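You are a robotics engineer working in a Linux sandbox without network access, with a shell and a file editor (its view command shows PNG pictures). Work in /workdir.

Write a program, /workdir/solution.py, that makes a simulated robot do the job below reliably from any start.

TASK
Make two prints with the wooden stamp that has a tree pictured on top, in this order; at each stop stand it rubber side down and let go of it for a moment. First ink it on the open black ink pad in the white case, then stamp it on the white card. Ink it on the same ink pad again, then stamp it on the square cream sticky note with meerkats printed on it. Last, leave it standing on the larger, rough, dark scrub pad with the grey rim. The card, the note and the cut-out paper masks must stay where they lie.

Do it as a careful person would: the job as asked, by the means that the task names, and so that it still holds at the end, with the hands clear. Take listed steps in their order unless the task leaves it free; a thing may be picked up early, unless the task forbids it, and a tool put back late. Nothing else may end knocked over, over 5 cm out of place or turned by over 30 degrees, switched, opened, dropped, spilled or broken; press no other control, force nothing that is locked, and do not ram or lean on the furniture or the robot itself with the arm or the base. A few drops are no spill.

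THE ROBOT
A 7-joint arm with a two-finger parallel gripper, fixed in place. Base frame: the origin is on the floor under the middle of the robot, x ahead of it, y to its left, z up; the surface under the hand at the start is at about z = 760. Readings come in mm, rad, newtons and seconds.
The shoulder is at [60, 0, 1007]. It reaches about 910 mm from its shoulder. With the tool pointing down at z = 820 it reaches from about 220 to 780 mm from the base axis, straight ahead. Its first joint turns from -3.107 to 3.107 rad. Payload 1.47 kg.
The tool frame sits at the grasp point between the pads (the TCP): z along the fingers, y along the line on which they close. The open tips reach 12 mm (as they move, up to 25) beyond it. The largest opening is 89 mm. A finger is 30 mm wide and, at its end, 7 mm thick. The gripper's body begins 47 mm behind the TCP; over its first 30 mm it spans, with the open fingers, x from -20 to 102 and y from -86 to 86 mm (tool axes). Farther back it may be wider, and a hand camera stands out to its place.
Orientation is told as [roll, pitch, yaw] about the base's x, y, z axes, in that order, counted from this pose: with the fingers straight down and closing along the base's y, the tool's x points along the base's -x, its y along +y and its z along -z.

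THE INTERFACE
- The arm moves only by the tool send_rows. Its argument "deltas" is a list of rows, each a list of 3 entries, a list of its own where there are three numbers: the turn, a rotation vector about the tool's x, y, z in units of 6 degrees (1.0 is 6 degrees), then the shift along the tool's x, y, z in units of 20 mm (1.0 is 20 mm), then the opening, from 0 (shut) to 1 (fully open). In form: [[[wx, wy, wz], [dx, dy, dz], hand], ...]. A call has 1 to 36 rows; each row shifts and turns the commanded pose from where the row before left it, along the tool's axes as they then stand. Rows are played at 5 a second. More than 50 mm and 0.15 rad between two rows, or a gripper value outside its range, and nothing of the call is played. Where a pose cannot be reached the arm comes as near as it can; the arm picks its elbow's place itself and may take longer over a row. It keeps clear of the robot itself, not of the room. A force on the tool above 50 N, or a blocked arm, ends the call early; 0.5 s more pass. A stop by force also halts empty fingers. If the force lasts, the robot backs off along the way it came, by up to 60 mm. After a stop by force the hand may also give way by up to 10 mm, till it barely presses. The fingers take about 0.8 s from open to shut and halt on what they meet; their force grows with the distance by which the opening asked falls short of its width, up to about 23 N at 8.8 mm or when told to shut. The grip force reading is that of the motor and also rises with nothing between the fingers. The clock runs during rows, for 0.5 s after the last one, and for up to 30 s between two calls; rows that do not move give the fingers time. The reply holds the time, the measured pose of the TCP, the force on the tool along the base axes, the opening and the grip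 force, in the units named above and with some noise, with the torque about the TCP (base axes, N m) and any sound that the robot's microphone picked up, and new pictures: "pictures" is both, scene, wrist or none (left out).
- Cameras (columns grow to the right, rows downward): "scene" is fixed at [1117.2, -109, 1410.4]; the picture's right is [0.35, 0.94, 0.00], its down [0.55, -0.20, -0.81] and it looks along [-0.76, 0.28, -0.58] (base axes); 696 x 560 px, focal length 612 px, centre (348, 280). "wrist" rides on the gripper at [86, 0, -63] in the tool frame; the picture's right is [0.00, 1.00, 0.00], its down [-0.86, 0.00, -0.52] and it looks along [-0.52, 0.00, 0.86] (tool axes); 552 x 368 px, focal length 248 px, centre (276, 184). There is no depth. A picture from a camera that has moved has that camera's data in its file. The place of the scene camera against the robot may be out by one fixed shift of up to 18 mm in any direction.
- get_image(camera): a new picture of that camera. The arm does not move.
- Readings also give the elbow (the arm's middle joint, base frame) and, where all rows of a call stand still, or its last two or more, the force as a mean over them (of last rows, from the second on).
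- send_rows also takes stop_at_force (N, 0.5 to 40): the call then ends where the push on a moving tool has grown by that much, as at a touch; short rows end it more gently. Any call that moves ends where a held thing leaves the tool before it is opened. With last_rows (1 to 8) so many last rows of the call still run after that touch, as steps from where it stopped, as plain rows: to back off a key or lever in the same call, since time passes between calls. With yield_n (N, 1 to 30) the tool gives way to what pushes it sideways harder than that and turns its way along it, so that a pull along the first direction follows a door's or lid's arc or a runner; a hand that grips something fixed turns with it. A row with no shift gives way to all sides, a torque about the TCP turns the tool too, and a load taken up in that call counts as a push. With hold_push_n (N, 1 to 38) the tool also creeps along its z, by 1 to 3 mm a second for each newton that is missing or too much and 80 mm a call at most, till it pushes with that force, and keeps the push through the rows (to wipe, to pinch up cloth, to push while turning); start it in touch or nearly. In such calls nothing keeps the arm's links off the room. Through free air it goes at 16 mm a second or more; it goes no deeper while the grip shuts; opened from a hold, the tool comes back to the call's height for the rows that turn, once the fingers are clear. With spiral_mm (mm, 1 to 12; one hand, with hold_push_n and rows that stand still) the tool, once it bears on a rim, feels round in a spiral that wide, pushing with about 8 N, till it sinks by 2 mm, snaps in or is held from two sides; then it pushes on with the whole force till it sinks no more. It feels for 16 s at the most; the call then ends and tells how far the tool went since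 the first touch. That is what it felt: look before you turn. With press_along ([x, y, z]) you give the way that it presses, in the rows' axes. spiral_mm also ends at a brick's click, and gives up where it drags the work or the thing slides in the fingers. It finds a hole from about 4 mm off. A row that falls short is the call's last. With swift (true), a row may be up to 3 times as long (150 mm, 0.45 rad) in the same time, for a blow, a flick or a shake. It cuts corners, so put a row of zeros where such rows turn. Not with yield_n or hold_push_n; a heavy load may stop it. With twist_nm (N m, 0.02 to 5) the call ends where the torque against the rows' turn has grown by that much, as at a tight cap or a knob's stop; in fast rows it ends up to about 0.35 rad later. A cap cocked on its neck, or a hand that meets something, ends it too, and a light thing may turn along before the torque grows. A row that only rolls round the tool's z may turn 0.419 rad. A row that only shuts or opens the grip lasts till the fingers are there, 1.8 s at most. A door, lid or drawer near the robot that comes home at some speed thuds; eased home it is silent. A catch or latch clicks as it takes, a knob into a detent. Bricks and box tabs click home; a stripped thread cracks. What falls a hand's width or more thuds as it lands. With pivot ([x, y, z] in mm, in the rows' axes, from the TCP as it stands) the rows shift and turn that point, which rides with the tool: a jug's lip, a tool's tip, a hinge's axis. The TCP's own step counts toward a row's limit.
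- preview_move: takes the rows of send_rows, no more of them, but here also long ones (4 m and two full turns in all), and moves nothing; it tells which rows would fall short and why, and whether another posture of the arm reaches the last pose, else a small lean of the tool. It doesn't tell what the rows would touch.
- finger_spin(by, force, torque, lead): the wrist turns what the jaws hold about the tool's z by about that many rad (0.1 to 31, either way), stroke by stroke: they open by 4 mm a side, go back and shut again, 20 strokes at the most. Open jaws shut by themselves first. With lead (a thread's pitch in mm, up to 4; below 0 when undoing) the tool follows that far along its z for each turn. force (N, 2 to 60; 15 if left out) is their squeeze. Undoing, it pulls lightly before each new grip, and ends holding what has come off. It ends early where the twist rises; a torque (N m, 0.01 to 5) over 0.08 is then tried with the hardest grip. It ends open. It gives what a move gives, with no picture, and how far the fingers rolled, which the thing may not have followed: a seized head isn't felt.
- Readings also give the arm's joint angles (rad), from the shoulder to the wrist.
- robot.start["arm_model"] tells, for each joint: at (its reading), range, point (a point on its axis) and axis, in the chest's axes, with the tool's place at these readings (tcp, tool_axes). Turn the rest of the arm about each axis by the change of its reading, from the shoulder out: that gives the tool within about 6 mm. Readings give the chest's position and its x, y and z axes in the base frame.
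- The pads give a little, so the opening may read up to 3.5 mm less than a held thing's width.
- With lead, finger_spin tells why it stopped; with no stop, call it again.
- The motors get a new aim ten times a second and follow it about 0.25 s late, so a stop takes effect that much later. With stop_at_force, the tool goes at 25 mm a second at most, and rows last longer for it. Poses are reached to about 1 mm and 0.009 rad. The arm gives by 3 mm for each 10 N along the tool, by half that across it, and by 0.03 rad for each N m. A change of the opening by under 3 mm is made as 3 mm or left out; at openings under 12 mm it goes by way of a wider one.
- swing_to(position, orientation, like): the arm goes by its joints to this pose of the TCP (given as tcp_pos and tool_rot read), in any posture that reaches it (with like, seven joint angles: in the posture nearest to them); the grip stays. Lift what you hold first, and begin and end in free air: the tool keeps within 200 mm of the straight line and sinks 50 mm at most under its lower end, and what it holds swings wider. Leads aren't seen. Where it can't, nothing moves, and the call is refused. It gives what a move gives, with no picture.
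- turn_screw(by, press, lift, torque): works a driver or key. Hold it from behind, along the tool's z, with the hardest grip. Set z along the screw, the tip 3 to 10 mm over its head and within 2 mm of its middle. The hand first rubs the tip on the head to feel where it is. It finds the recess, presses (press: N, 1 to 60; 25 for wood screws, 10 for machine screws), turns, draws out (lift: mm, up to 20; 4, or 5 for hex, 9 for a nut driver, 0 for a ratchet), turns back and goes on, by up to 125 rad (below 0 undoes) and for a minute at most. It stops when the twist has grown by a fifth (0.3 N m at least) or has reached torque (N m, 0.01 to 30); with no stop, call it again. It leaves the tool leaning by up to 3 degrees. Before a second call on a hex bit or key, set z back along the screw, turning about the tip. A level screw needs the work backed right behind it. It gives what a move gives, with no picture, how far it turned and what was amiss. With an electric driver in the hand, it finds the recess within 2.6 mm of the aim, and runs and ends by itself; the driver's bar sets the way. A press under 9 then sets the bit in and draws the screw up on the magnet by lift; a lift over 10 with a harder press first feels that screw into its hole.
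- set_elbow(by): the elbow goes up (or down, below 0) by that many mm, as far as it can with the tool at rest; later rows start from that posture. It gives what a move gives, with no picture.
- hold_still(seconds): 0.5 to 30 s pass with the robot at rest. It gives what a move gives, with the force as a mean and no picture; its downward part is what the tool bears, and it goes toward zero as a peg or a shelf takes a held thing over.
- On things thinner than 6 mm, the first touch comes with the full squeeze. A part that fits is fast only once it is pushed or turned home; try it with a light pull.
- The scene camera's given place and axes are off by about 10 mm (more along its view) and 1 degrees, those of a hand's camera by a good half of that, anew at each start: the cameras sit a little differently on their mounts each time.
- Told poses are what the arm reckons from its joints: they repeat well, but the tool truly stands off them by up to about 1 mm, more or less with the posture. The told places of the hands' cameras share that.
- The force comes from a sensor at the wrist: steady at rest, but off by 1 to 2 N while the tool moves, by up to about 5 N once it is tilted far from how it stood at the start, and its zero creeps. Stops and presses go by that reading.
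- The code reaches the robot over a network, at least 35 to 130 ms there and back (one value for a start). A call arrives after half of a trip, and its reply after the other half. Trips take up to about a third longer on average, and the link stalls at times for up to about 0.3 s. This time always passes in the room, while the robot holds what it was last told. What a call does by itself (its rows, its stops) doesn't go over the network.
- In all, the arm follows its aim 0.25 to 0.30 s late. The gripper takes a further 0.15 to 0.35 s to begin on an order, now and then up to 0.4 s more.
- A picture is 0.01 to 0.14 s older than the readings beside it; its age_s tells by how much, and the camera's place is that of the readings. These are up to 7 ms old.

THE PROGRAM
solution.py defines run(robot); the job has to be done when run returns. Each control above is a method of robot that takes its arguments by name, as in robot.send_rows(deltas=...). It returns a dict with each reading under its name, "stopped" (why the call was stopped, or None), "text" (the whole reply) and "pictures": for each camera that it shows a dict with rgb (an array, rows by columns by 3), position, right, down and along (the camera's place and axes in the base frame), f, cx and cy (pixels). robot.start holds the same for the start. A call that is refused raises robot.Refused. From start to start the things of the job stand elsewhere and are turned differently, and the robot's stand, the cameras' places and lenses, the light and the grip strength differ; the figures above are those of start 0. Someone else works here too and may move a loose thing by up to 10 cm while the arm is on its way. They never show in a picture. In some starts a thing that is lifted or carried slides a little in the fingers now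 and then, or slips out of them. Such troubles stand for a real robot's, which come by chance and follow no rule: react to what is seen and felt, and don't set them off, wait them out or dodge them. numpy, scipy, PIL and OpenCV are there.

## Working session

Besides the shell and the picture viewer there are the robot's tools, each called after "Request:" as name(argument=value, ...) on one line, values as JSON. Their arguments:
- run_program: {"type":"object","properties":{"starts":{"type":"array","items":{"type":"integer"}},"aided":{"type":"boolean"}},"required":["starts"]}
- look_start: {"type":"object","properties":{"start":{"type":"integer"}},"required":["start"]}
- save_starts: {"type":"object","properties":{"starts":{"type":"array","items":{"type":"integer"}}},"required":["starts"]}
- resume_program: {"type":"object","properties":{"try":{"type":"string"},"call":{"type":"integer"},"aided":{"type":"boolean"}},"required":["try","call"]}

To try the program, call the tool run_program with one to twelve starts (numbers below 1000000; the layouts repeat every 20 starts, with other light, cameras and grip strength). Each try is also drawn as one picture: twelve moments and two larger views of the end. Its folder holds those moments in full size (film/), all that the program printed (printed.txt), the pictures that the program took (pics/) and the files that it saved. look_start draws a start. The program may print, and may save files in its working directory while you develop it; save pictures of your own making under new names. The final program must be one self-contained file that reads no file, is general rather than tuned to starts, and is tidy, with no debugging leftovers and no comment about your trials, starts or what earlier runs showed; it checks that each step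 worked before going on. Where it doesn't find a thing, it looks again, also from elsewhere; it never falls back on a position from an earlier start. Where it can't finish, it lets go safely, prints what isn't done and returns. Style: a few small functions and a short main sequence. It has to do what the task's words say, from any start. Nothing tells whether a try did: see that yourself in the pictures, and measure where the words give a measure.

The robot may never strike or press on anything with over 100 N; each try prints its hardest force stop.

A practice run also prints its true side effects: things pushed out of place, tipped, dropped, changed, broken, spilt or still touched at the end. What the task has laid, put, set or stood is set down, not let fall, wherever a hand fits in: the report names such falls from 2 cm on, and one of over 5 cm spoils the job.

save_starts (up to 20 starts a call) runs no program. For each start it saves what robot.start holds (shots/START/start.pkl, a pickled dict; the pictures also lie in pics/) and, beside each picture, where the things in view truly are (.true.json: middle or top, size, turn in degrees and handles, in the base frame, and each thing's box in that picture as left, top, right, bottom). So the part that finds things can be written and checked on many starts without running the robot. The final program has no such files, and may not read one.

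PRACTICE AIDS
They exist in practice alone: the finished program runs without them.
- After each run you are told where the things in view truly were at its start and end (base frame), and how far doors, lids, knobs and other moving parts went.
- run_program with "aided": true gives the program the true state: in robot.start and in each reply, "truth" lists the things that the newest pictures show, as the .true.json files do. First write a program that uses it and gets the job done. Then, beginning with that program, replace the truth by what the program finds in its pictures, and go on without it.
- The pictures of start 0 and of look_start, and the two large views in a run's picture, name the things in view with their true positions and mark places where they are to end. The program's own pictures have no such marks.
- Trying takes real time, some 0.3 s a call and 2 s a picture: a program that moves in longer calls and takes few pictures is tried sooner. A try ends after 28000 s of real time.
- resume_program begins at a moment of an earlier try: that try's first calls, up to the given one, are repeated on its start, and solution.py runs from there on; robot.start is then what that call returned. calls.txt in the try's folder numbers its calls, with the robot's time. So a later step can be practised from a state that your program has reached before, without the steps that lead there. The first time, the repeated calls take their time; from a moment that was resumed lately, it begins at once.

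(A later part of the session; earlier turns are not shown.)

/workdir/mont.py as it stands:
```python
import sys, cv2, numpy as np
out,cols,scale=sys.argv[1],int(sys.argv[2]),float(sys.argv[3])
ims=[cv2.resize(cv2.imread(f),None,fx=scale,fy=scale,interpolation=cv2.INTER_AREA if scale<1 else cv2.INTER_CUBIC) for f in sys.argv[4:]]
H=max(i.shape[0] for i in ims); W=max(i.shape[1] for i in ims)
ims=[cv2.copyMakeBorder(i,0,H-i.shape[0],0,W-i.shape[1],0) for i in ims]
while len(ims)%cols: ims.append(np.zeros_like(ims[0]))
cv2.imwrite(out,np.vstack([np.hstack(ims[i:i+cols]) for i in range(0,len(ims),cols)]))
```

Request:
run_program(starts=[2020,2021,2023,2025,2026,2028,2029,2032,2034,2035,2037,2038])

```text
start 2020: the program ran to its end; ended at 312 s after 240 calls; force stops 0; side effects: none; picture: runs/028_start2020/film.png
truly, at the start (base frame, mm): wooden tree stamp middle [372.0, -71.0, 772.0], turned -95.0 degrees; black ink pad middle [693.0, 288.0, 777.0], turned -84.0 degrees; white stamped card middle [559.0, 505.0, 763.0], its own corners [[508.0, 569.0, 763.0], [508.0, 442.0, 763.0], [610.0, 442.0, 763.0], [610.0, 569.0, 763.0]], 100% lying open; stamped sticky note middle [538.0, 357.0, 765.0], its own corners [[500.0, 395.0, 763.0], [501.0, 319.0, 763.0], [576.0, 319.0, 768.0], [575.0, 395.0, 768.0]], 100% lying open; stamp scrub pad middle [279.0, 553.0, 767.0], turned -94.0 degrees; flat meerkat mask middle [524.0, 469.0, 764.0], its own corners [[510.0, 503.0, 764.0], [510.0, 435.0, 763.0], [549.0, 457.0, 764.0], [551.0, 468.0, 764.0]], 100% lying open; curled spare mask middle [510.0, 255.0, 764.0], its own corners [[495.0, 289.0, 763.0], [496.0, 221.0, 763.0], [534.0, 243.0, 767.0], [537.0, 254.0, 767.0]], 100% lying open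; curled spare mask middle [581.0, 281.0, 764.0], its own corners [[574.0, 318.0, 764.0], [558.0, 253.0, 764.0], [603.0, 264.0, 766.0], [608.0, 274.0, 766.0]], 100% lying open; grid paper pad middle [617.0, 429.0, 761.0], turned -90.0 degrees
truly, at the end (base frame, mm): wooden tree stamp middle [281.0, 552.0, 787.0], turned 86.0 degrees; black ink pad middle [694.0, 288.0, 777.0], turned -84.0 degrees; white stamped card middle [559.0, 503.0, 763.0], its own corners [[508.0, 566.0, 763.0], [509.0, 439.0, 763.0], [611.0, 440.0, 763.0], [609.0, 567.0, 763.0]], 100% lying open; stamped sticky note middle [538.0, 357.0, 763.0], its own corners [[500.0, 395.0, 763.0], [501.0, 319.0, 763.0], [576.0, 319.0, 763.0], [576.0, 395.0, 763.0]], 100% lying open; stamp scrub pad middle [279.0, 553.0, 767.0], turned -94.0 degrees; flat meerkat mask middle [524.0, 466.0, 764.0], its own corners [[510.0, 500.0, 764.0], [510.0, 433.0, 763.0], [549.0, 454.0, 764.0], [551.0, 466.0, 764.0]], 100% lying open; curled spare mask middle [510.0, 255.0, 764.0], its own corners [[495.0, 289.0, 763.0], [497.0, 221.0, 763.0], [535.0, 243.0, 767.0], [537.0, 254.0, 767.0]], 100% lying open; grid paper pad middle [617.0, 429.0, 761.0], turned -90.0 degrees; curled spare mask middle [581.0, 281.0, 764.0], its own corners [[574.0, 318.0, 764.0], [559.0, 253.0, 764.0], [603.0, 264.0, 766.0], [608.0, 274.0, 766.0]], 100% lying open; meerkat stamp middle [692.0, 544.0, 783.0], turned -87.0 degrees
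truly, parts that move: lid of the red ink pad turns from 0 (shut) to 170 (open) degrees: -0 at the start, -0 to -0 on the way, -0 at the end; lid of the blue ink pad turns from 0 (shut) to 170 (open) degrees: -0 at the start, -0 to -0 on the way, -0 at the end
Both prints are made, and the stamp stands on the scrub pad.

start 2021: the program ran to its end; ended at 292 s after 218 calls; force stops 0; side effects: none; picture: runs/028_start2021/film.png
truly, at the start (base frame, mm): wooden tree stamp middle [671.0, 148.0, 772.0], turned 118.0 degrees; black ink pad middle [743.0, 288.0, 777.0], turned -84.0 degrees; white stamped card middle [609.0, 505.0, 763.0], its own corners [[558.0, 569.0, 763.0], [558.0, 442.0, 763.0], [660.0, 442.0, 763.0], [660.0, 569.0, 763.0]], 100% lying open; stamped sticky note middle [588.0, 357.0, 765.0], its own corners [[550.0, 395.0, 763.0], [551.0, 319.0, 763.0], [626.0, 319.0, 768.0], [625.0, 395.0, 768.0]], 100% lying open; stamp scrub pad middle [367.0, 499.0, 767.0], turned -136.0 degrees; curled spare mask middle [560.0, 255.0, 764.0], its own corners [[545.0, 289.0, 763.0], [546.0, 221.0, 763.0], [584.0, 243.0, 767.0], [587.0, 254.0, 767.0]], 100% lying open; curled spare mask middle [631.0, 281.0, 764.0], its own corners [[624.0, 318.0, 764.0], [608.0, 253.0, 764.0], [653.0, 264.0, 766.0], [658.0, 274.0, 766.0]], 100% lying open; flat meerkat mask middle [574.0, 469.0, 764.0], its own corners [[560.0, 503.0, 764.0], [560.0, 435.0, 763.0], [599.0, 457.0, 764.0], [601.0, 468.0, 764.0]], 100% lying open; grid paper pad middle [667.0, 429.0, 761.0], turned -90.0 degrees; ink pad lid middle [743.0, 288.0, 767.0], turned -84.0 degrees; cream card middle [565.0, -10.0, 760.0], its own corners [[525.0, 40.0, 760.0], [531.0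, -64.0, 760.0], [605.0, -61.0, 760.0], [599.0, 44.0, 760.0]], 100% lying open; meerkat stamp middle [742.0, 544.0, 783.0], turned -87.0 degrees
truly, at the end (base frame, mm): wooden tree stamp middle [370.0, 501.0, 787.0], turned 134.0 degrees; black ink pad middle [744.0, 290.0, 777.0], turned -84.0 degrees; white stamped card middle [609.0, 506.0, 763.0], its own corners [[558.0, 569.0, 763.0], [558.0, 442.0, 763.0], [660.0, 442.0, 763.0], [660.0, 569.0, 763.0]], 100% lying open; stamped sticky note middle [588.0, 357.0, 763.0], its own corners [[550.0, 395.0, 763.0], [551.0, 319.0, 763.0], [626.0, 319.0, 763.0], [626.0, 395.0, 763.0]], 100% lying open; stamp scrub pad middle [367.0, 499.0, 767.0], turned -136.0 degrees; flat meerkat mask middle [574.0, 469.0, 764.0], its own corners [[559.0, 503.0, 764.0], [560.0, 435.0, 763.0], [598.0, 457.0, 764.0], [601.0, 468.0, 764.0]], 100% lying open; curled spare mask middle [560.0, 255.0, 764.0], its own corners [[545.0, 289.0, 763.0], [547.0, 221.0, 763.0], [585.0, 243.0, 767.0], [587.0, 254.0, 767.0]], 100% lying open; grid paper pad middle [667.0, 429.0, 761.0], turned -90.0 degrees; curled spare mask middle [631.0, 281.0, 764.0], its own corners [[624.0, 318.0, 764.0], [609.0, 253.0, 764.0], [653.0, 264.0, 766.0], [658.0, 274.0, 766.0]], 100% lying open; meerkat stamp middle [742.0, 544.0, 783.0], turned -87.0 degrees; large acrylic block middle [749.0, 539.0, 771.0], turned -86.0 degrees
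truly, parts that move: lid of the red ink pad turns from 0 (shut) to 170 (open) degrees: -0 at the start, -0 to -0 on the way, -0 at the end; lid of the blue ink pad turns from 0 (shut) to 170 (open) degrees: -0 at the start, -0 to -0 on the way, -0 at the end
Both prints are made, and the stamp stands on the scrub pad.

start 2023: the program ran to its end; ended at 282 s after 217 calls; force stops 0; side effects: none; picture: runs/028_start2023/film.png
truly, at the start (base frame, mm): wooden tree stamp middle [344.0, 157.0, 772.0], turned 40.0 degrees; black ink pad middle [693.0, 238.0, 777.0], turned -84.0 degrees; white stamped card middle [559.0, 455.0, 763.0], its own corners [[508.0, 519.0, 763.0], [508.0, 392.0, 763.0], [610.0, 392.0, 763.0], [610.0, 519.0, 763.0]], 100% lying open; stamped sticky note middle [538.0, 307.0, 765.0], its own corners [[500.0, 345.0, 763.0], [501.0, 269.0, 763.0], [576.0, 269.0, 768.0], [575.0, 345.0, 768.0]], 100% lying open; stamp scrub pad middle [326.0, 321.0, 767.0], turned 167.0 degrees; curled spare mask middle [510.0, 205.0, 764.0], its own corners [[495.0, 239.0, 763.0], [496.0, 171.0, 763.0], [534.0, 193.0, 767.0], [537.0, 204.0, 767.0]], 100% lying open; flat meerkat mask middle [524.0, 419.0, 764.0], its own corners [[510.0, 453.0, 764.0], [510.0, 385.0, 763.0], [549.0, 407.0, 764.0], [551.0, 418.0, 764.0]], 100% lying open; curled spare mask middle [581.0, 231.0, 764.0], its own corners [[574.0, 268.0, 764.0], [558.0, 203.0, 764.0], [603.0, 214.0, 766.0], [608.0, 224.0, 766.0]], 100% lying open; grid paper pad middle [617.0, 379.0, 761.0], turned -90.0 degrees
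truly, at the end (base frame, mm): wooden tree stamp middle [328.0, 323.0, 787.0], turned 77.0 degrees; black ink pad middle [694.0, 238.0, 777.0], turned -84.0 degrees; white stamped card middle [559.0, 454.0, 763.0], its own corners [[508.0, 517.0, 763.0], [509.0, 390.0, 763.0], [611.0, 391.0, 763.0], [610.0, 518.0, 763.0]], 100% lying open; stamped sticky note middle [538.0, 307.0, 763.0], its own corners [[500.0, 345.0, 763.0], [501.0, 269.0, 763.0], [576.0, 269.0, 763.0], [576.0, 345.0, 763.0]], 100% lying open; stamp scrub pad middle [326.0, 321.0, 767.0], turned 167.0 degrees; curled spare mask middle [510.0, 205.0, 764.0], its own corners [[495.0, 239.0, 763.0], [497.0, 171.0, 763.0], [535.0, 193.0, 767.0], [537.0, 204.0, 767.0]], 100% lying open; flat meerkat mask middle [524.0, 417.0, 764.0], its own corners [[510.0, 451.0, 764.0], [510.0, 384.0, 763.0], [549.0, 406.0, 764.0], [552.0, 417.0, 764.0]], 100% lying open; curled spare mask middle [581.0, 231.0, 764.0], its own corners [[574.0, 268.0, 764.0], [559.0, 203.0, 764.0], [603.0, 214.0, 766.0], [608.0, 224.0, 766.0]], 100% lying open; grid paper pad middle [617.0, 379.0, 761.0], turned -90.0 degrees; ink pad lid middle [694.0, 239.0, 767.0], turned -84.0 degrees; cream card middle [515.0, -60.0, 760.0], its own corners [[475.0, -10.0, 760.0], [481.0, -114.0, 760.0], [555.0, -111.0, 760.0], [549.0, -6.0, 760.0]], 100% lying open; meerkat stamp middle [692.0, 494.0, 783.0], turned -87.0 degrees
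truly, parts that move: lid of the red ink pad turns from 0 (shut) to 170 (open) degrees: -0 at the start, -0 to -0 on the way, -0 at the end; lid of the blue ink pad turns from 0 (shut) to 170 (open) degrees: -0 at the start, -0 to -0 on the way, -0 at the end
Both prints are made, and the stamp stands on the scrub pad.

start 2025: the program ran to its end; ended at 389 s after 266 calls; force stops 0; side effects: none; picture: runs/028_start2025/film.png
truly, at the start (base frame, mm): wooden tree stamp middle [340.0, -138.0, 772.0], turned 145.0 degrees; black ink pad middle [743.0, 188.0, 777.0], turned -84.0 degrees; white stamped card middle [609.0, 406.0, 763.0], its own corners [[558.0, 469.0, 763.0], [558.0, 342.0, 763.0], [660.0, 342.0, 763.0], [660.0, 469.0, 763.0]], 100% lying open; stamped sticky note middle [588.0, 257.0, 765.0], its own corners [[550.0, 295.0, 763.0], [550.0, 219.0, 763.0], [626.0, 220.0, 768.0], [625.0, 296.0, 768.0]], 100% lying open; stamp scrub pad middle [438.0, 334.0, 767.0], turned 85.0 degrees; flat meerkat mask middle [574.0, 369.0, 764.0], its own corners [[559.0, 403.0, 764.0], [559.0, 335.0, 763.0], [598.0, 357.0, 764.0], [601.0, 368.0, 764.0]], 100% lying open; curled spare mask middle [560.0, 155.0, 764.0], its own corners [[545.0, 189.0, 763.0], [546.0, 121.0, 763.0], [584.0, 143.0, 767.0], [587.0, 154.0, 767.0]], 100% lying open; grid paper pad middle [667.0, 329.0, 761.0], turned -90.0 degrees; curled spare mask middle [631.0, 181.0, 764.0], its own corners [[624.0, 218.0, 764.0], [608.0, 153.0, 764.0], [653.0, 164.0, 766.0], [658.0, 174.0, 766.0]], 100% lying open; meerkat stamp middle [741.0, 444.0, 783.0], turned -87.0 degrees; large acrylic block middle [748.0, 439.0, 771.0], turned -86.0 degrees; ink pad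 lid middle [743.0, 188.0, 767.0], turned -84.0 degrees
truly, at the end (base frame, mm): wooden tree stamp middle [440.0, 334.0, 787.0], turned 85.0 degrees; black ink pad middle [743.0, 188.0, 777.0], turned -84.0 degrees; white stamped card middle [609.0, 404.0, 763.0], its own corners [[558.0, 467.0, 763.0], [559.0, 340.0, 763.0], [660.0, 341.0, 763.0], [660.0, 468.0, 763.0]], 100% lying open; stamped sticky note middle [588.0, 257.0, 763.0], its own corners [[550.0, 295.0, 763.0], [551.0, 219.0, 763.0], [626.0, 220.0, 763.0], [626.0, 296.0, 763.0]], 100% lying open; stamp scrub pad middle [438.0, 334.0, 767.0], turned 86.0 degrees; flat meerkat mask middle [574.0, 367.0, 764.0], its own corners [[560.0, 401.0, 764.0], [560.0, 334.0, 763.0], [599.0, 355.0, 764.0], [601.0, 366.0, 764.0]], 100% lying open; curled spare mask middle [560.0, 155.0, 764.0], its own corners [[545.0, 189.0, 763.0], [547.0, 121.0, 763.0], [585.0, 143.0, 767.0], [587.0, 155.0, 767.0]], 100% lying open; curled spare mask middle [631.0, 181.0, 764.0], its own corners [[624.0, 219.0, 764.0], [609.0, 153.0, 764.0], [653.0, 164.0, 766.0], [658.0, 174.0, 766.0]], 100% lying open; grid paper pad middle [667.0, 330.0, 761.0], turned -90.0 degrees; meerkat stamp middle [742.0, 445.0, 783.0], turned -87.0 degrees; ink pad lid middle [744.0, 189.0, 767.0], turned -84.0 degrees; large acrylic block middle [749.0, 439.0, 771.0], turned -86.0 degrees
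truly, parts that move: lid of the red ink pad turns from 0 (shut) to 170 (open) degrees: -0 at the start, -0 to -0 on the way, -0 at the end; lid of the blue ink pad turns from 0 (shut) to 170 (open) degrees: -0 at the start, -0 to -0 on the way, -0 at the end
On the way to the ink pad: the arm stopped in row 19: the held thing left the tool; the commanded pose is now the measured one.
On the way to the ink pad: the fingers missed the tipped stamp.
On the way to the ink pad: the fingers missed the tipped stamp.
Both prints are made, and the stamp stands on the scrub pad.

start 2026: the program ran to its end; ended at 288 s after 217 calls; force stops 0; side effects: none; picture: runs/028_start2026/film.png
truly, at the start (base frame, mm): wooden tree stamp middle [270.0, 61.0, 772.0], turned 78.0 degrees; black ink pad middle [693.0, 238.0, 777.0], turned -84.0 degrees; white stamped card middle [559.0, 455.0, 763.0], its own corners [[508.0, 519.0, 763.0], [508.0, 392.0, 763.0], [610.0, 392.0, 763.0], [610.0, 519.0, 763.0]], 100% lying open; stamped sticky note middle [538.0, 307.0, 765.0], its own corners [[500.0, 345.0, 763.0], [501.0, 269.0, 763.0], [576.0, 269.0, 768.0], [575.0, 345.0, 768.0]], 100% lying open; stamp scrub pad middle [347.0, 256.0, 767.0], turned -180.0 degrees
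truly, at the end (base frame, mm): wooden tree stamp middle [350.0, 257.0, 787.0], turned -180.0 degrees; black ink pad middle [695.0, 238.0, 777.0], turned -84.0 degrees; white stamped card middle [559.0, 456.0, 763.0], its own corners [[508.0, 519.0, 763.0], [509.0, 392.0, 763.0], [611.0, 393.0, 763.0], [609.0, 520.0, 763.0]], 100% lying open; stamped sticky note middle [538.0, 307.0, 763.0], its own corners [[500.0, 345.0, 763.0], [501.0, 269.0, 763.0], [576.0, 270.0, 763.0], [576.0, 346.0, 763.0]], 100% lying open; stamp scrub pad middle [347.0, 256.0, 767.0], turned -180.0 degrees; curled spare mask middle [510.0, 205.0, 764.0], its own corners [[495.0, 239.0, 763.0], [497.0, 171.0, 763.0], [535.0, 193.0, 767.0], [537.0, 204.0, 767.0]], 100% lying open; curled spare mask middle [581.0, 231.0, 764.0], its own corners [[574.0, 268.0, 764.0], [559.0, 203.0, 764.0], [603.0, 214.0, 766.0], [608.0, 224.0, 766.0]], 100% lying open; flat meerkat mask middle [524.0, 419.0, 764.0], its own corners [[510.0, 453.0, 764.0], [510.0, 386.0, 763.0], [549.0, 407.0, 764.0], [551.0, 418.0, 764.0]], 100% lying open; grid paper pad middle [617.0, 379.0, 761.0], turned -90.0 degrees; cream card middle [515.0, -60.0, 760.0], its own corners [[475.0, -10.0, 760.0], [481.0, -114.0, 760.0], [555.0, -111.0, 760.0], [549.0, -6.0, 760.0]], 100% lying open; ink pad lid middle [694.0, 238.0, 767.0], turned -84.0 degrees
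truly, parts that move: lid of the red ink pad turns from 0 (shut) to 170 (open) degrees: -0 at the start, -0 to -0 on the way, -0 at the end; lid of the blue ink pad turns from 0 (shut) to 170 (open) degrees: -0 at the start, -0 to -0 on the way, -0 at the end
Both prints are made, and the stamp stands on the scrub pad.

start 2028: the program ran to its end; ended at 307 s after 227 calls; force stops 0; side effects: none; picture: runs/028_start2028/film.png
truly, at the start (base frame, mm): wooden tree stamp middle [431.0, 168.0, 772.0], turned 151.0 degrees; black ink pad middle [693.0, 238.0, 777.0], turned -84.0 degrees; white stamped card middle [559.0, 455.0, 763.0], its own corners [[508.0, 519.0, 763.0], [508.0, 392.0, 763.0], [610.0, 392.0, 763.0], [610.0, 519.0, 763.0]], 100% lying open; stamped sticky note middle [538.0, 307.0, 765.0], its own corners [[500.0, 345.0, 763.0], [501.0, 269.0, 763.0], [576.0, 269.0, 768.0], [575.0, 345.0, 768.0]], 100% lying open; stamp scrub pad middle [369.0, 487.0, 767.0], turned 34.0 degrees; cream card middle [515.0, -60.0, 760.0], its own corners [[475.0, -10.0, 760.0], [481.0, -114.0, 760.0], [555.0, -111.0, 760.0], [549.0, -6.0, 760.0]], 100% lying open; blue card middle [510.0, -200.0, 760.0], its own corners [[477.0, -145.0, 760.0], [469.0, -250.0, 760.0], [543.0, -255.0, 760.0], [551.0, -150.0, 760.0]], 100% lying open; lid of the red ink pad middle [647.0, -50.0, 777.0], turned to -0.0 degrees (shut 0.0, open 170.0); red ink pad middle [650.0, -50.0, 767.0], turned -90.0 degrees; lid of the blue ink pad middle [647.0, -200.0, 777.0], turned to -0.0 degrees (shut 0.0, open 170.0); blue ink pad middle [650.0, -200.0, 767.0], turned -90.0 degrees; curled spare mask middle [510.0, 205.0, 764.0], its own corners [[495.0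, 239.0, 763.0], [496.0, 171.0, 763.0], [534.0, 193.0, 767.0], [537.0, 204.0, 767.0]], 100% lying open; curled spare mask middle [581.0, 231.0, 764.0], its own corners [[574.0, 268.0, 764.0], [558.0, 203.0, 764.0], [603.0, 214.0, 766.0], [608.0, 224.0, 766.0]], 100% lying open; pink card middle [515.0, -345.0, 760.0], its own corners [[476.0, -294.0, 760.0], [480.0, -399.0, 760.0], [554.0, -396.0, 760.0], [550.0, -291.0, 760.0]], 100% lying open; lid of the green ink pad middle [647.0, -350.0, 777.0], turned to -0.0 degrees (shut 0.0, open 170.0); green ink pad middle [650.0, -350.0, 767.0], turned -90.0 degrees
truly, at the end (base frame, mm): wooden tree stamp middle [371.0, 488.0, 787.0], turned 124.0 degrees; black ink pad middle [694.0, 240.0, 777.0], turned -84.0 degrees; white stamped card middle [560.0, 457.0, 763.0], its own corners [[510.0, 521.0, 763.0], [510.0, 394.0, 763.0], [611.0, 394.0, 763.0], [611.0, 521.0, 763.0]], 100% lying open; stamped sticky note middle [538.0, 307.0, 763.0], its own corners [[500.0, 345.0, 763.0], [501.0, 269.0, 763.0], [576.0, 269.0, 763.0], [576.0, 345.0, 763.0]], 100% lying open; stamp scrub pad middle [369.0, 487.0, 767.0], turned 34.0 degrees; flat meerkat mask middle [525.0, 420.0, 764.0], its own corners [[511.0, 455.0, 764.0], [511.0, 387.0, 763.0], [550.0, 408.0, 764.0], [552.0, 419.0, 764.0]], 100% lying open; grid paper pad middle [617.0, 379.0, 761.0], turned -90.0 degrees; curled spare mask middle [510.0, 205.0, 764.0], its own corners [[495.0, 239.0, 763.0], [496.0, 171.0, 763.0], [534.0, 193.0, 767.0], [537.0, 204.0, 767.0]], 100% lying open; curled spare mask middle [581.0, 231.0, 764.0], its own corners [[574.0, 268.0, 764.0], [559.0, 203.0, 764.0], [603.0, 214.0, 766.0], [608.0, 224.0, 766.0]], 100% lying open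; meerkat stamp middle [692.0, 494.0, 783.0], turned -87.0 degrees; large acrylic block middle [699.0, 489.0, 771.0], turned -86.0 degrees; ink pad lid middle [694.0, 239.0, 767.0], turned -84.0 degrees
truly, parts that move: lid of the red ink pad turns from 0 (shut) to 170 (open) degrees: -0 at the start, -0 to -0 on the way, -0 at the end; lid of the blue ink pad turns from 0 (shut) to 170 (open) degrees: -0 at the start, -0 to -0 on the way, -0 at the end; lid of the green ink pad turns from 0 (shut) to 170 (open) degrees: -0 at the start, -0 to -0 on the way, -0 at the end
Both prints are made, and the stamp stands on the scrub pad.

start 2029: the program ran to its end; ended at 305 s after 222 calls; force stops 0; side effects: none; picture: runs/028_start2029/film.png
truly, at the start (base frame, mm): wooden tree stamp middle [323.0, 160.0, 772.0], turned -57.0 degrees; black ink pad middle [693.0, 238.0, 777.0], turned -84.0 degrees; white stamped card middle [559.0, 455.0, 763.0], its own corners [[508.0, 519.0, 763.0], [508.0, 392.0, 763.0], [610.0, 392.0, 763.0], [610.0, 519.0, 763.0]], 100% lying open; stamped sticky note middle [538.0, 307.0, 765.0], its own corners [[500.0, 345.0, 763.0], [501.0, 269.0, 763.0], [576.0, 269.0, 768.0], [575.0, 345.0, 768.0]], 100% lying open; stamp scrub pad middle [316.0, 306.0, 767.0], turned -66.0 degrees; curled spare mask middle [510.0, 205.0, 764.0], its own corners [[495.0, 239.0, 763.0], [496.0, 171.0, 763.0], [534.0, 193.0, 767.0], [537.0, 204.0, 767.0]], 100% lying open; cream card middle [515.0, -60.0, 760.0], its own corners [[475.0, -10.0, 760.0], [481.0, -114.0, 760.0], [555.0, -111.0, 760.0], [549.0, -6.0, 760.0]], 100% lying open; curled spare mask middle [581.0, 231.0, 764.0], its own corners [[574.0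, 268.0, 764.0], [558.0, 203.0, 764.0], [603.0, 214.0, 766.0], [608.0, 224.0, 766.0]], 100% lying open; lid of the red ink pad middle [647.0, -50.0, 777.0], turned to -0.0 degrees (shut 0.0, open 170.0); red ink pad middle [650.0, -50.0, 767.0], turned -90.0 degrees; ink pad lid middle [693.0, 238.0, 767.0], turned -84.0 degrees; blue card middle [510.0, -200.0, 760.0], its own corners [[477.0, -145.0, 760.0], [469.0, -250.0, 760.0], [543.0, -255.0, 760.0], [551.0, -150.0, 760.0]], 100% lying open; lid of the blue ink pad middle [647.0, -200.0, 777.0], turned to -0.0 degrees (shut 0.0, open 170.0); blue ink pad middle [650.0, -200.0, 767.0], turned -90.0 degrees; grid paper pad middle [617.0, 379.0, 761.0], turned -90.0 degrees; wooden sun stamp middle [825.0, -20.0, 772.0], turned -86.0 degrees
truly, at the end (base frame, mm): wooden tree stamp middle [318.0, 309.0, 787.0], turned -66.0 degrees; black ink pad middle [693.0, 238.0, 777.0], turned -84.0 degrees; white stamped card middle [559.0, 455.0, 763.0], its own corners [[508.0, 518.0, 763.0], [509.0, 391.0, 763.0], [611.0, 392.0, 763.0], [610.0, 519.0, 763.0]], 100% lying open; stamped sticky note middle [538.0, 307.0, 763.0], its own corners [[500.0, 345.0, 763.0], [501.0, 269.0, 763.0], [576.0, 269.0, 763.0], [576.0, 345.0, 763.0]], 100% lying open; stamp scrub pad middle [316.0, 306.0, 767.0], turned -66.0 degrees; curled spare mask middle [510.0, 205.0, 764.0], its own corners [[495.0, 239.0, 763.0], [496.0, 171.0, 763.0], [534.0, 193.0, 767.0], [537.0, 204.0, 767.0]], 100% lying open; flat meerkat mask middle [524.0, 418.0, 764.0], its own corners [[510.0, 452.0, 764.0], [510.0, 385.0, 763.0], [549.0, 406.0, 764.0], [551.0, 418.0, 764.0]], 100% lying open; curled spare mask middle [581.0, 231.0, 764.0], its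 own corners [[574.0, 268.0, 764.0], [559.0, 203.0, 764.0], [603.0, 214.0, 766.0], [608.0, 224.0, 766.0]], 100% lying open; grid paper pad middle [617.0, 379.0, 761.0], turned -90.0 degrees; ink pad lid middle [693.0, 238.0, 767.0], turned -84.0 degrees; cream card middle [515.0, -60.0, 760.0], its own corners [[475.0, -10.0, 760.0], [481.0, -114.0, 760.0], [555.0, -111.0, 760.0], [549.0, -6.0, 760.0]], 100% lying open
truly, parts that move: lid of the red ink pad turns from 0 (shut) to 170 (open) degrees: -0 at the start, -0 to -0 on the way, -0 at the end; lid of the blue ink pad turns from 0 (shut) to 170 (open) degrees: -0 at the start, -0 to -0 on the way, -0 at the end
Both prints are made, and the stamp stands on the scrub pad.

start 2032: the program ran to its end; ended at 330 s after 239 calls; force stops 0; side effects: none; picture: runs/028_start2032/film.png
truly, at the start (base frame, mm): wooden tree stamp middle [421.0, 94.0, 772.0], turned -92.0 degrees; black ink pad middle [743.0, 238.0, 777.0], turned -84.0 degrees; white stamped card middle [609.0, 455.0, 763.0], its own corners [[558.0, 519.0, 763.0], [558.0, 392.0, 763.0], [660.0, 392.0, 763.0], [660.0, 519.0, 763.0]], 100% lying open; stamped sticky note middle [588.0, 307.0, 765.0], its own corners [[550.0, 345.0, 763.0], [551.0, 269.0, 763.0], [626.0, 269.0, 768.0], [625.0, 345.0, 768.0]], 100% lying open; stamp scrub pad middle [433.0, 426.0, 767.0], turned -156.0 degrees; cream card middle [565.0, -60.0, 760.0], its own corners [[525.0, -10.0, 760.0], [531.0, -114.0, 760.0], [605.0, -111.0, 760.0], [599.0, -6.0, 760.0]], 100% lying open; blue card middle [560.0, -200.0, 760.0], its own corners [[527.0, -145.0, 760.0], [519.0, -250.0, 760.0], [593.0, -255.0, 760.0], [601.0, -150.0,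 760.0]], 100% lying open; lid of the red ink pad middle [697.0, -50.0, 777.0], turned to -0.0 degrees (shut 0.0, open 170.0); red ink pad middle [700.0, -50.0, 767.0], turned -90.0 degrees; lid of the blue ink pad middle [697.0, -200.0, 777.0], turned to -0.0 degrees (shut 0.0, open 170.0); blue ink pad middle [700.0, -200.0, 767.0], turned -90.0 degrees; pink card middle [565.0, -345.0, 760.0], its own corners [[526.0, -294.0, 760.0], [530.0, -399.0, 760.0], [604.0, -396.0, 760.0], [600.0, -291.0, 760.0]], 100% lying open; curled spare mask middle [560.0, 205.0, 764.0], its own corners [[545.0, 239.0, 763.0], [546.0, 171.0, 763.0], [584.0, 193.0, 767.0], [587.0, 204.0, 767.0]], 100% lying open
truly, at the end (base frame, mm): wooden tree stamp middle [437.0, 426.0, 787.0], turned -66.0 degrees; black ink pad middle [743.0, 238.0, 777.0], turned -84.0 degrees; white stamped card middle [609.0, 454.0, 763.0], its own corners [[558.0, 518.0, 763.0], [559.0, 391.0, 763.0], [660.0, 391.0, 763.0], [660.0, 518.0, 763.0]], 100% lying open; stamped sticky note middle [588.0, 307.0, 763.0], its own corners [[550.0, 345.0, 763.0], [551.0, 269.0, 763.0], [626.0, 269.0, 763.0], [626.0, 345.0, 763.0]], 100% lying open; stamp scrub pad middle [433.0, 426.0, 767.0], turned -156.0 degrees; flat meerkat mask middle [574.0, 418.0, 764.0], its own corners [[560.0, 452.0, 764.0], [560.0, 384.0, 763.0], [599.0, 406.0, 764.0], [601.0, 417.0, 764.0]], 100% lying open; curled spare mask middle [560.0, 205.0, 764.0], its own corners [[545.0, 239.0, 763.0], [546.0, 171.0, 763.0], [584.0, 193.0, 767.0], [587.0, 204.0, 767.0]], 100% lying open; grid paper pad middle [667.0, 379.0, 761.0], turned -90.0 degrees; curled spare mask middle [631.0, 231.0, 764.0], its own corners [[624.0, 268.0, 764.0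], [609.0, 203.0, 764.0], [653.0, 214.0, 766.0], [658.0, 224.0, 766.0]], 100% lying open; large acrylic block middle [748.0, 489.0, 771.0], turned -86.0 degrees; ink pad lid middle [743.0, 238.0, 767.0], turned -84.0 degrees
truly, parts that move: lid of the red ink pad turns from 0 (shut) to 170 (open) degrees: -0 at the start, -0 to -0 on the way, -0 at the end; lid of the blue ink pad turns from 0 (shut) to 170 (open) degrees: -0 at the start, -0 to -0 on the way, -0 at the end; lid of the green ink pad turns from 0 (shut) to 170 (open) degrees: -0 at the start, -0 to -0 on the way, -0 at the end
Both prints are made, and the stamp stands on the scrub pad.

start 2034: the program ran to its end; ended at 291 s after 218 calls; force stops 0; side effects: none; picture: runs/028_start2034/film.png
truly, at the start (base frame, mm): wooden tree stamp middle [559.0, 111.0, 772.0], turned 3.0 degrees; black ink pad middle [693.0, 288.0, 777.0], turned -84.0 degrees; white stamped card middle [559.0, 505.0, 763.0], its own corners [[508.0, 569.0, 763.0], [508.0, 442.0, 763.0], [610.0, 442.0, 763.0], [610.0, 569.0, 763.0]], 100% lying open; stamped sticky note middle [538.0, 357.0, 765.0], its own corners [[500.0, 395.0, 763.0], [501.0, 319.0, 763.0], [576.0, 319.0, 768.0], [575.0, 395.0, 768.0]], 100% lying open; stamp scrub pad middle [342.0, 526.0, 767.0], turned -14.0 degrees; flat meerkat mask middle [524.0, 469.0, 764.0], its own corners [[510.0, 503.0, 764.0], [510.0, 435.0, 763.0], [549.0, 457.0, 764.0], [551.0, 468.0, 764.0]], 100% lying open
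truly, at the end (base frame, mm): wooden tree stamp middle [346.0, 531.0, 787.0], turned 76.0 degrees; black ink pad middle [693.0, 288.0, 777.0], turned -84.0 degrees; white stamped card middle [560.0, 506.0, 763.0], its own corners [[508.0, 569.0, 763.0], [509.0, 442.0, 763.0], [611.0, 442.0, 763.0], [610.0, 569.0, 763.0]], 100% lying open; stamped sticky note middle [538.0, 357.0, 763.0], its own corners [[500.0, 395.0, 763.0], [501.0, 319.0, 763.0], [576.0, 319.0, 763.0], [576.0, 395.0, 763.0]], 100% lying open; stamp scrub pad middle [342.0, 526.0, 767.0], turned -14.0 degrees; flat meerkat mask middle [525.0, 469.0, 764.0], its own corners [[510.0, 503.0, 764.0], [511.0, 435.0, 763.0], [549.0, 457.0, 764.0], [552.0, 468.0, 764.0]], 100% lying open; grid paper pad middle [617.0, 429.0, 761.0], turned -90.0 degrees; curled spare mask middle [510.0, 255.0, 764.0], its own corners [[495.0, 289.0, 763.0], [497.0, 221.0, 763.0], [535.0, 243.0, 767.0], [537.0, 254.0, 767.0]], 100% lying open; curled spare mask middle [581.0, 281.0, 764.0], its own corners [[574.0, 318.0, 764.0], [559.0, 253.0, 764.0], [603.0, 264.0, 766.0], [608.0, 274.0, 766.0]], 100% lying open; meerkat stamp middle [692.0, 544.0, 783.0], turned -87.0 degrees; large acrylic block middle [699.0, 539.0, 771.0], turned -86.0 degrees; ink pad lid middle [694.0, 288.0, 767.0], turned -84.0 degrees
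truly, parts that move: lid of the red ink pad turns from 0 (shut) to 170 (open) degrees: -0 at the start, -0 to -0 on the way, -0 at the end; lid of the blue ink pad turns from 0 (shut) to 170 (open) degrees: -0 at the start, -0 to -0 on the way, -0 at the end
Both prints are made, and the stamp stands on the scrub pad.

start 2035: the program ran to its end; ended at 296 s after 218 calls; force stops 0; side effects: none; picture: runs/028_start2035/film.png
truly, at the start (base frame, mm): wooden tree stamp middle [465.0, -3.0, 772.0], turned -129.0 degrees; black ink pad middle [604.0, 517.0, 777.0], turned -39.0 degrees; white stamped card middle [356.0, 576.0, 763.0], its own corners [[275.0, 585.0, 763.0], [365.0, 495.0, 763.0], [437.0, 567.0, 763.0], [347.0, 657.0, 763.0]], 100% lying open; stamped sticky note middle [446.0, 456.0, 765.0], its own corners [[392.0, 456.0, 763.0], [446.0, 403.0, 763.0], [499.0, 456.0, 768.0], [445.0, 510.0, 768.0]], 100% lying open; stamp scrub pad middle [160.0, 426.0, 767.0], turned 166.0 degrees; flat meerkat mask middle [357.0, 525.0, 764.0], its own corners [[322.0, 539.0, 764.0], [370.0, 492.0, 763.0], [383.0, 534.0, 764.0], [377.0, 544.0, 764.0]], 100% lying open; curled spare mask middle [498.0, 364.0, 764.0], its own corners [[464.0, 378.0, 763.0], [513.0, 331.0, 763.0], [524.0, 373.0, 767.0], [518.0, 383.0, 767.0]], 100% lying open; grid paper pad middle [450.0, 563.0, 761.0], turned -45.0 degrees; curled spare mask middle [530.0, 433.0, 764.0], its own corners [[499.0, 454.0, 764.0], [534.0, 397.0, 764.0], [558.0, 436.0, 766.0], [554.0, 447.0, 766.0]], 100% lying open; meerkat stamp middle [422.0, 697.0, 783.0], turned -42.0 degrees; large acrylic block middle [430.0, 699.0, 771.0], turned -41.0 degrees
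truly, at the end (base frame, mm): wooden tree stamp middle [162.0, 431.0, 787.0], turned -14.0 degrees; black ink pad middle [604.0, 517.0, 777.0], turned -39.0 degrees; white stamped card middle [355.0, 576.0, 763.0], its own corners [[274.0, 581.0, 763.0], [369.0, 496.0, 763.0], [437.0, 571.0, 763.0], [342.0, 656.0, 763.0]], 100% lying open; stamped sticky note middle [446.0, 457.0, 763.0], its own corners [[392.0, 456.0, 763.0], [446.0, 403.0, 763.0], [500.0, 457.0, 763.0], [445.0, 510.0, 763.0]], 100% lying open; stamp scrub pad middle [160.0, 426.0, 767.0], turned 166.0 degrees; flat meerkat mask middle [359.0, 525.0, 764.0], its own corners [[324.0, 537.0, 764.0], [374.0, 492.0, 763.0], [384.0, 535.0, 764.0], [378.0, 545.0, 764.0]], 100% lying open; grid paper pad middle [450.0, 563.0, 761.0], turned -45.0 degrees; curled spare mask middle [498.0, 364.0, 764.0], its own corners [[464.0, 378.0, 763.0], [513.0, 331.0, 763.0], [524.0, 373.0, 767.0], [518.0, 383.0, 767.0]], 100% lying open; curled spare mask middle [530.0, 433.0, 764.0], its own corners [[499.0, 454.0, 764.0], [534.0, 397.0, 764.0], [558.0, 436.0, 766.0], [554.0, 447.0, 766.0]], 100% lying open; meerkat stamp middle [422.0, 697.0, 783.0], turned -42.0 degrees; large acrylic block middle [430.0, 699.0, 771.0], turned -41.0 degrees
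truly, parts that move: lid of the red ink pad turns from 0 (shut) to 170 (open) degrees: -0 at the start, -0 to -0 on the way, -0 at the end
Both prints are made, and the stamp stands on the scrub pad.

start 2037: the program ran to its end; ended at 292 s after 213 calls; force stops 0; side effects: none; picture: runs/028_start2037/film.png
truly, at the start (base frame, mm): wooden tree stamp middle [95.0, -308.0, 772.0], turned -168.0 degrees; black ink pad middle [288.0, -693.0, 777.0], turned -174.0 degrees; white stamped card middle [505.0, -559.0, 763.0], its own corners [[569.0, -508.0, 763.0], [442.0, -508.0, 763.0], [442.0, -610.0, 763.0], [569.0, -610.0, 763.0]], 100% lying open; stamped sticky note middle [357.0, -538.0, 765.0], its own corners [[395.0, -500.0, 763.0], [319.0, -501.0, 763.0], [319.0, -576.0, 768.0], [395.0, -575.0, 768.0]], 100% lying open; stamp scrub pad middle [416.0, -246.0, 767.0], turned 2.0 degrees; curled spare mask middle [255.0, -510.0, 764.0], its own corners [[288.0, -495.0, 763.0], [221.0, -496.0, 763.0], [243.0, -534.0, 767.0], [254.0, -537.0, 767.0]], 100% lying open; curled spare mask middle [281.0, -581.0, 764.0], its own corners [[318.0, -574.0, 764.0], [253.0, -559.0, 764.0], [264.0, -603.0, 766.0], [274.0, -608.0, 766.0]], 100% lying open; cream card middle [-10.0, -515.0, 760.0], its own corners [[40.0, -475.0, 760.0], [-65.0, -481.0, 760.0], [-61.0, -555.0, 760.0], [44.0, -549.0, 760.0]], 100% lying open; ink pad lid middle [288.0, -693.0, 767.0], turned -174.0 degrees; lid of the red ink pad middle [0.0, -647.0, 777.0], turned to -0.0 degrees (shut 0.0, open 170.0); red ink pad middle [0.0, -650.0, 767.0], turned 180.0 degrees; grid paper pad middle [429.0, -617.0, 761.0], turned 180.0 degrees; flat meerkat mask middle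 [469.0, -524.0, 764.0], its own corners [[503.0, -510.0, 764.0], [435.0, -510.0, 763.0], [457.0, -549.0, 764.0], [468.0, -551.0, 764.0]], 100% lying open; blue card middle [-150.0, -510.0, 760.0], its own corners [[-95.0, -477.0, 760.0], [-200.0, -469.0, 760.0], [-205.0, -543.0, 760.0], [-100.0, -551.0, 760.0]], 100% lying open; wooden sun stamp middle [30.0, -825.0, 772.0], turned -176.0 degrees; birthday cling stamp middle [220.0, -875.0, 762.0], turned -178.0 degrees
truly, at the end (base frame, mm): wooden tree stamp middle [416.0, -249.0, 787.0], turned -88.0 degrees; black ink pad middle [289.0, -693.0, 777.0], turned -174.0 degrees; white stamped card middle [505.0, -559.0, 763.0], its own corners [[568.0, -509.0, 763.0], [441.0, -509.0, 763.0], [441.0, -610.0, 763.0], [568.0, -610.0, 763.0]], 100% lying open; stamped sticky note middle [357.0, -538.0, 763.0], its own corners [[395.0, -500.0, 763.0], [319.0, -501.0, 763.0], [319.0, -576.0, 763.0], [395.0, -576.0, 763.0]], 100% lying open; stamp scrub pad middle [416.0, -246.0, 767.0], turned 2.0 degrees; flat meerkat mask middle [468.0, -524.0, 764.0], its own corners [[502.0, -510.0, 764.0], [434.0, -510.0, 763.0], [456.0, -549.0, 764.0], [467.0, -551.0, 764.0]], 100% lying open; curled spare mask middle [255.0, -510.0, 764.0], its own corners [[289.0, -495.0, 763.0], [221.0, -497.0, 763.0], [243.0, -535.0, 767.0], [254.0, -537.0, 767.0]], 100% lying open; curled spare mask middle [281.0, -581.0, 764.0], its own corners [[318.0, -574.0, 764.0], [253.0, -559.0, 764.0], [264.0, -603.0, 766.0], [274.0, -608.0, 766.0]], 100% lying open; grid paper pad middle [429.0, -617.0, 761.0], turned 180.0 degrees
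truly, parts that move: lid of the red ink pad turns from 0 (shut) to 170 (open) degrees: -0 at the start, -0 to -0 on the way, -0 at the end
Both prints are made, and the stamp stands on the scrub pad.

start 2038: the program ran to its end; ended at 350 s after 296 calls; force stops 0; side effects: none; picture: runs/028_start2038/film.png
truly, at the start (base frame, mm): wooden tree stamp middle [375.0, -188.0, 772.0], turned -133.0 degrees; black ink pad middle [693.0, 188.0, 777.0], turned -84.0 degrees; white stamped card middle [559.0, 405.0, 763.0], its own corners [[508.0, 469.0, 763.0], [508.0, 342.0, 763.0], [610.0, 342.0, 763.0], [610.0, 469.0, 763.0]], 100% lying open; stamped sticky note middle [538.0, 257.0, 765.0], its own corners [[500.0, 295.0, 763.0], [501.0, 219.0, 763.0], [576.0, 219.0, 768.0], [575.0, 295.0, 768.0]], 100% lying open; stamp scrub pad middle [302.0, 144.0, 767.0], turned -78.0 degrees; cream card middle [515.0, -110.0, 760.0], its own corners [[475.0, -60.0, 760.0], [481.0, -164.0, 760.0], [555.0, -161.0, 760.0], [549.0, -56.0, 760.0]], 100% lying open; lid of the red ink pad middle [647.0, -100.0, 777.0], turned to -0.0 degrees (shut 0.0, open 170.0); red ink pad middle [650.0, -100.0, 767.0], turned -90.0 degrees; curled spare mask middle [510.0, 155.0, 764.0], its own corners [[495.0, 189.0, 763.0], [496.0, 121.0, 763.0], [534.0, 143.0, 767.0], [537.0, 154.0, 767.0]], 100% lying open; blue card middle [510.0, -250.0, 760.0], its own corners [[477.0, -195.0, 760.0], [469.0, -300.0, 760.0], [543.0, -305.0, 760.0], [551.0, -200.0, 760.0]], 100% lying open; curled spare mask middle [581.0, 181.0, 764.0], its own corners [[574.0, 218.0, 764.0], [558.0, 153.0, 764.0], [603.0, 164.0, 766.0], [608.0, 174.0, 766.0]], 100% lying open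; lid of the blue ink pad middle [647.0, -250.0, 777.0], turned to -0.0 degrees (shut 0.0, open 170.0); blue ink pad middle [650.0, -250.0, 767.0], turned -90.0 degrees; ink pad lid middle [693.0, 188.0, 767.0], turned -84.0 degrees; wooden sun stamp middle [825.0, -70.0, 772.0], turned -86.0 degrees; pink card middle [515.0, -395.0, 760.0], its own corners [[476.0, -344.0, 760.0], [480.0, -449.0, 760.0], [554.0, -446.0, 760.0], [550.0, -341.0, 760.0]], 100% lying open
truly, at the end (base frame, mm): wooden tree stamp middle [298.0, 144.0, 787.0], turned -77.0 degrees; black ink pad middle [694.0, 190.0, 777.0], turned -84.0 degrees; white stamped card middle [560.0, 405.0, 763.0], its own corners [[508.0, 468.0, 763.0], [510.0, 341.0, 763.0], [611.0, 342.0, 763.0], [610.0, 469.0, 763.0]], 100% lying open; stamped sticky note middle [538.0, 257.0, 763.0], its own corners [[500.0, 295.0, 763.0], [501.0, 219.0, 763.0], [576.0, 219.0, 763.0], [576.0, 295.0, 763.0]], 100% lying open; stamp scrub pad middle [302.0, 144.0, 767.0], turned -78.0 degrees; curled spare mask middle [510.0, 155.0, 764.0], its own corners [[495.0, 189.0, 763.0], [497.0, 121.0, 763.0], [535.0, 143.0, 767.0], [537.0, 154.0, 767.0]], 100% lying open; curled spare mask middle [581.0, 181.0, 764.0], its own corners [[574.0, 218.0, 764.0], [559.0, 153.0, 764.0], [603.0, 164.0, 766.0], [608.0, 174.0, 766.0]], 100% lying open; flat meerkat mask middle [525.0, 368.0, 764.0], its own corners [[510.0, 402.0, 764.0], [511.0, 334.0, 763.0], [550.0, 356.0, 764.0], [552.0, 367.0, 764.0]], 100% lying open; cream card middle [515.0, -110.0, 760.0], its own corners [[475.0, -60.0, 760.0], [481.0, -164.0, 760.0], [555.0, -161.0, 760.0], [549.0, -56.0, 760.0]], 100% lying open; grid paper pad middle [617.0, 329.0, 761.0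], turned -90.0 degrees; ink pad lid middle [694.0, 189.0, 767.0], turned -84.0 degrees; lid of the red ink pad middle [647.0, -100.0, 777.0], turned to -0.0 degrees (shut 0.0, open 170.0)
truly, parts that move: lid of the red ink pad turns from 0 (shut) to 170 (open) degrees: -0 at the start, -0 to -0 on the way, -0 at the end; lid of the blue ink pad turns from 0 (shut) to 170 (open) degrees: -0 at the start, -0 to -0 on the way, -0 at the end
Both prints are made, and the stamp stands on the scrub pad.
```

```bash
cd /workdir && cp solution.py solution_028.py && python mont.py v/end28.png 4 0.55 $(for d in runs/028_start*; do ls $d/film/*.png | tail -1; done); ls runs/028_start2025/pics | grep png | tr '\n' ' '; sed -n 15,75p runs/028_start2025/calls.txt | tr '\n' ';'; echo; cut -d' ' -f4 runs/028_start2038/calls.txt | sort | uniq -c
```

```text
000_scene.png 000_wrist.png 003_wrist.png 005_wrist.png 008_wrist.png 011_wrist.png 017_wrist.png 030_wrist.png 033_wrist.png 036_wrist.png 038_wrist.png 040_wrist.png 054_wrist.png 057_wrist.png 059_wrist.png 072_wrist.png 075_wrist.png 077_wrist.png 094_wrist.png 097_wrist.png 101_wrist.png 116_wrist.png 117_scene.png 119_wrist.png 121_wrist.png 127_wrist.png 134_wrist.png 137_wrist.png 145_wrist.png 147_wrist.png 151_wrist.png 166_wrist.png 168_wrist.png 173_wrist.png 181_wrist.png 183_wrist.png 185_wrist.png 193_wrist.png 195_wrist.png 197_wrist.png 200_wrist.png 202_wrist.png 206_wrist.png 220_wrist.png 221_scene.png 223_wrist.png 225_wrist.png 230_wrist.png 238_wrist.png 240_wrist.png 247_wrist.png 249_wrist.png 254_wrist.png 268_wrist.png 270_wrist.png 275_wrist.png 283_wrist.png 285_wrist.png 287_wrist.png 294_wrist.png 296_wrist.png 299_wrist.png 301_wrist.png 303_wrist.png 15 28.9 s send_rows;16 30.6 s send_rows;17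 32.0 s send_rows;18 32.1 s preview_move;19 36.3 s send_rows;20 38.3 s send_rows;21 39.5 s send_rows;22 41.3 s send_rows;23 43.0 s send_rows;24 43.1 s get_image;25 47.6 s send_rows;26 47.7 s get_image;27 53.0 s send_rows;28 53.1 s get_image;29 56.1 s send_rows;30 56.2 s get_image;31 57.9 s send_rows;32 57.9 s get_image;33 58.1 s preview_move;34 59.7 s send_rows;35 62.9 s send_rows;36 65.2 s send_rows;37 67.4 s send_rows;38 69.4 s send_rows;39 70.6 s send_rows;40 72.5 s send_rows;41 76.3 s send_rows;42 76.4 s get_image;43 81.8 s send_rows;44 81.9 s get_image;45 85.3 s send_rows;46 85.4 s get_image;47 85.6 s preview_move;48 87.3 s send_rows;49 90.5 s send_rows;50 92.9 s send_rows;51 95.3 s send_rows;52 97.6 s send_rows;53 98.8 s send_rows;54 100.6 s send_rows;55 102.4 s send_rows;56 102.4 s get_image;57 107.9 s send_rows;58 108.0 s get_image;59 111.4 s send_rows;60 111.5 s get_image;61 111.6 s preview_move;62 113.2 s send_rows;63 118.4 s send_rows;64 120.8 s send_rows;65 122.5 s send_rows;66 124.1 s send_rows;67 132.0 s send_rows;68 133.8 s send_rows;69 137.4 s send_rows;70 139.0 s send_rows;71 140.8 s send_rows;72 142.4 s send_rows;73 146.1 s send_rows;74 146.2 s get_image;75 147.9 s send_rows;
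     84 get_image
     22 preview_move
    188 send_rows
      1 set_elbow
      1 swing_to
```

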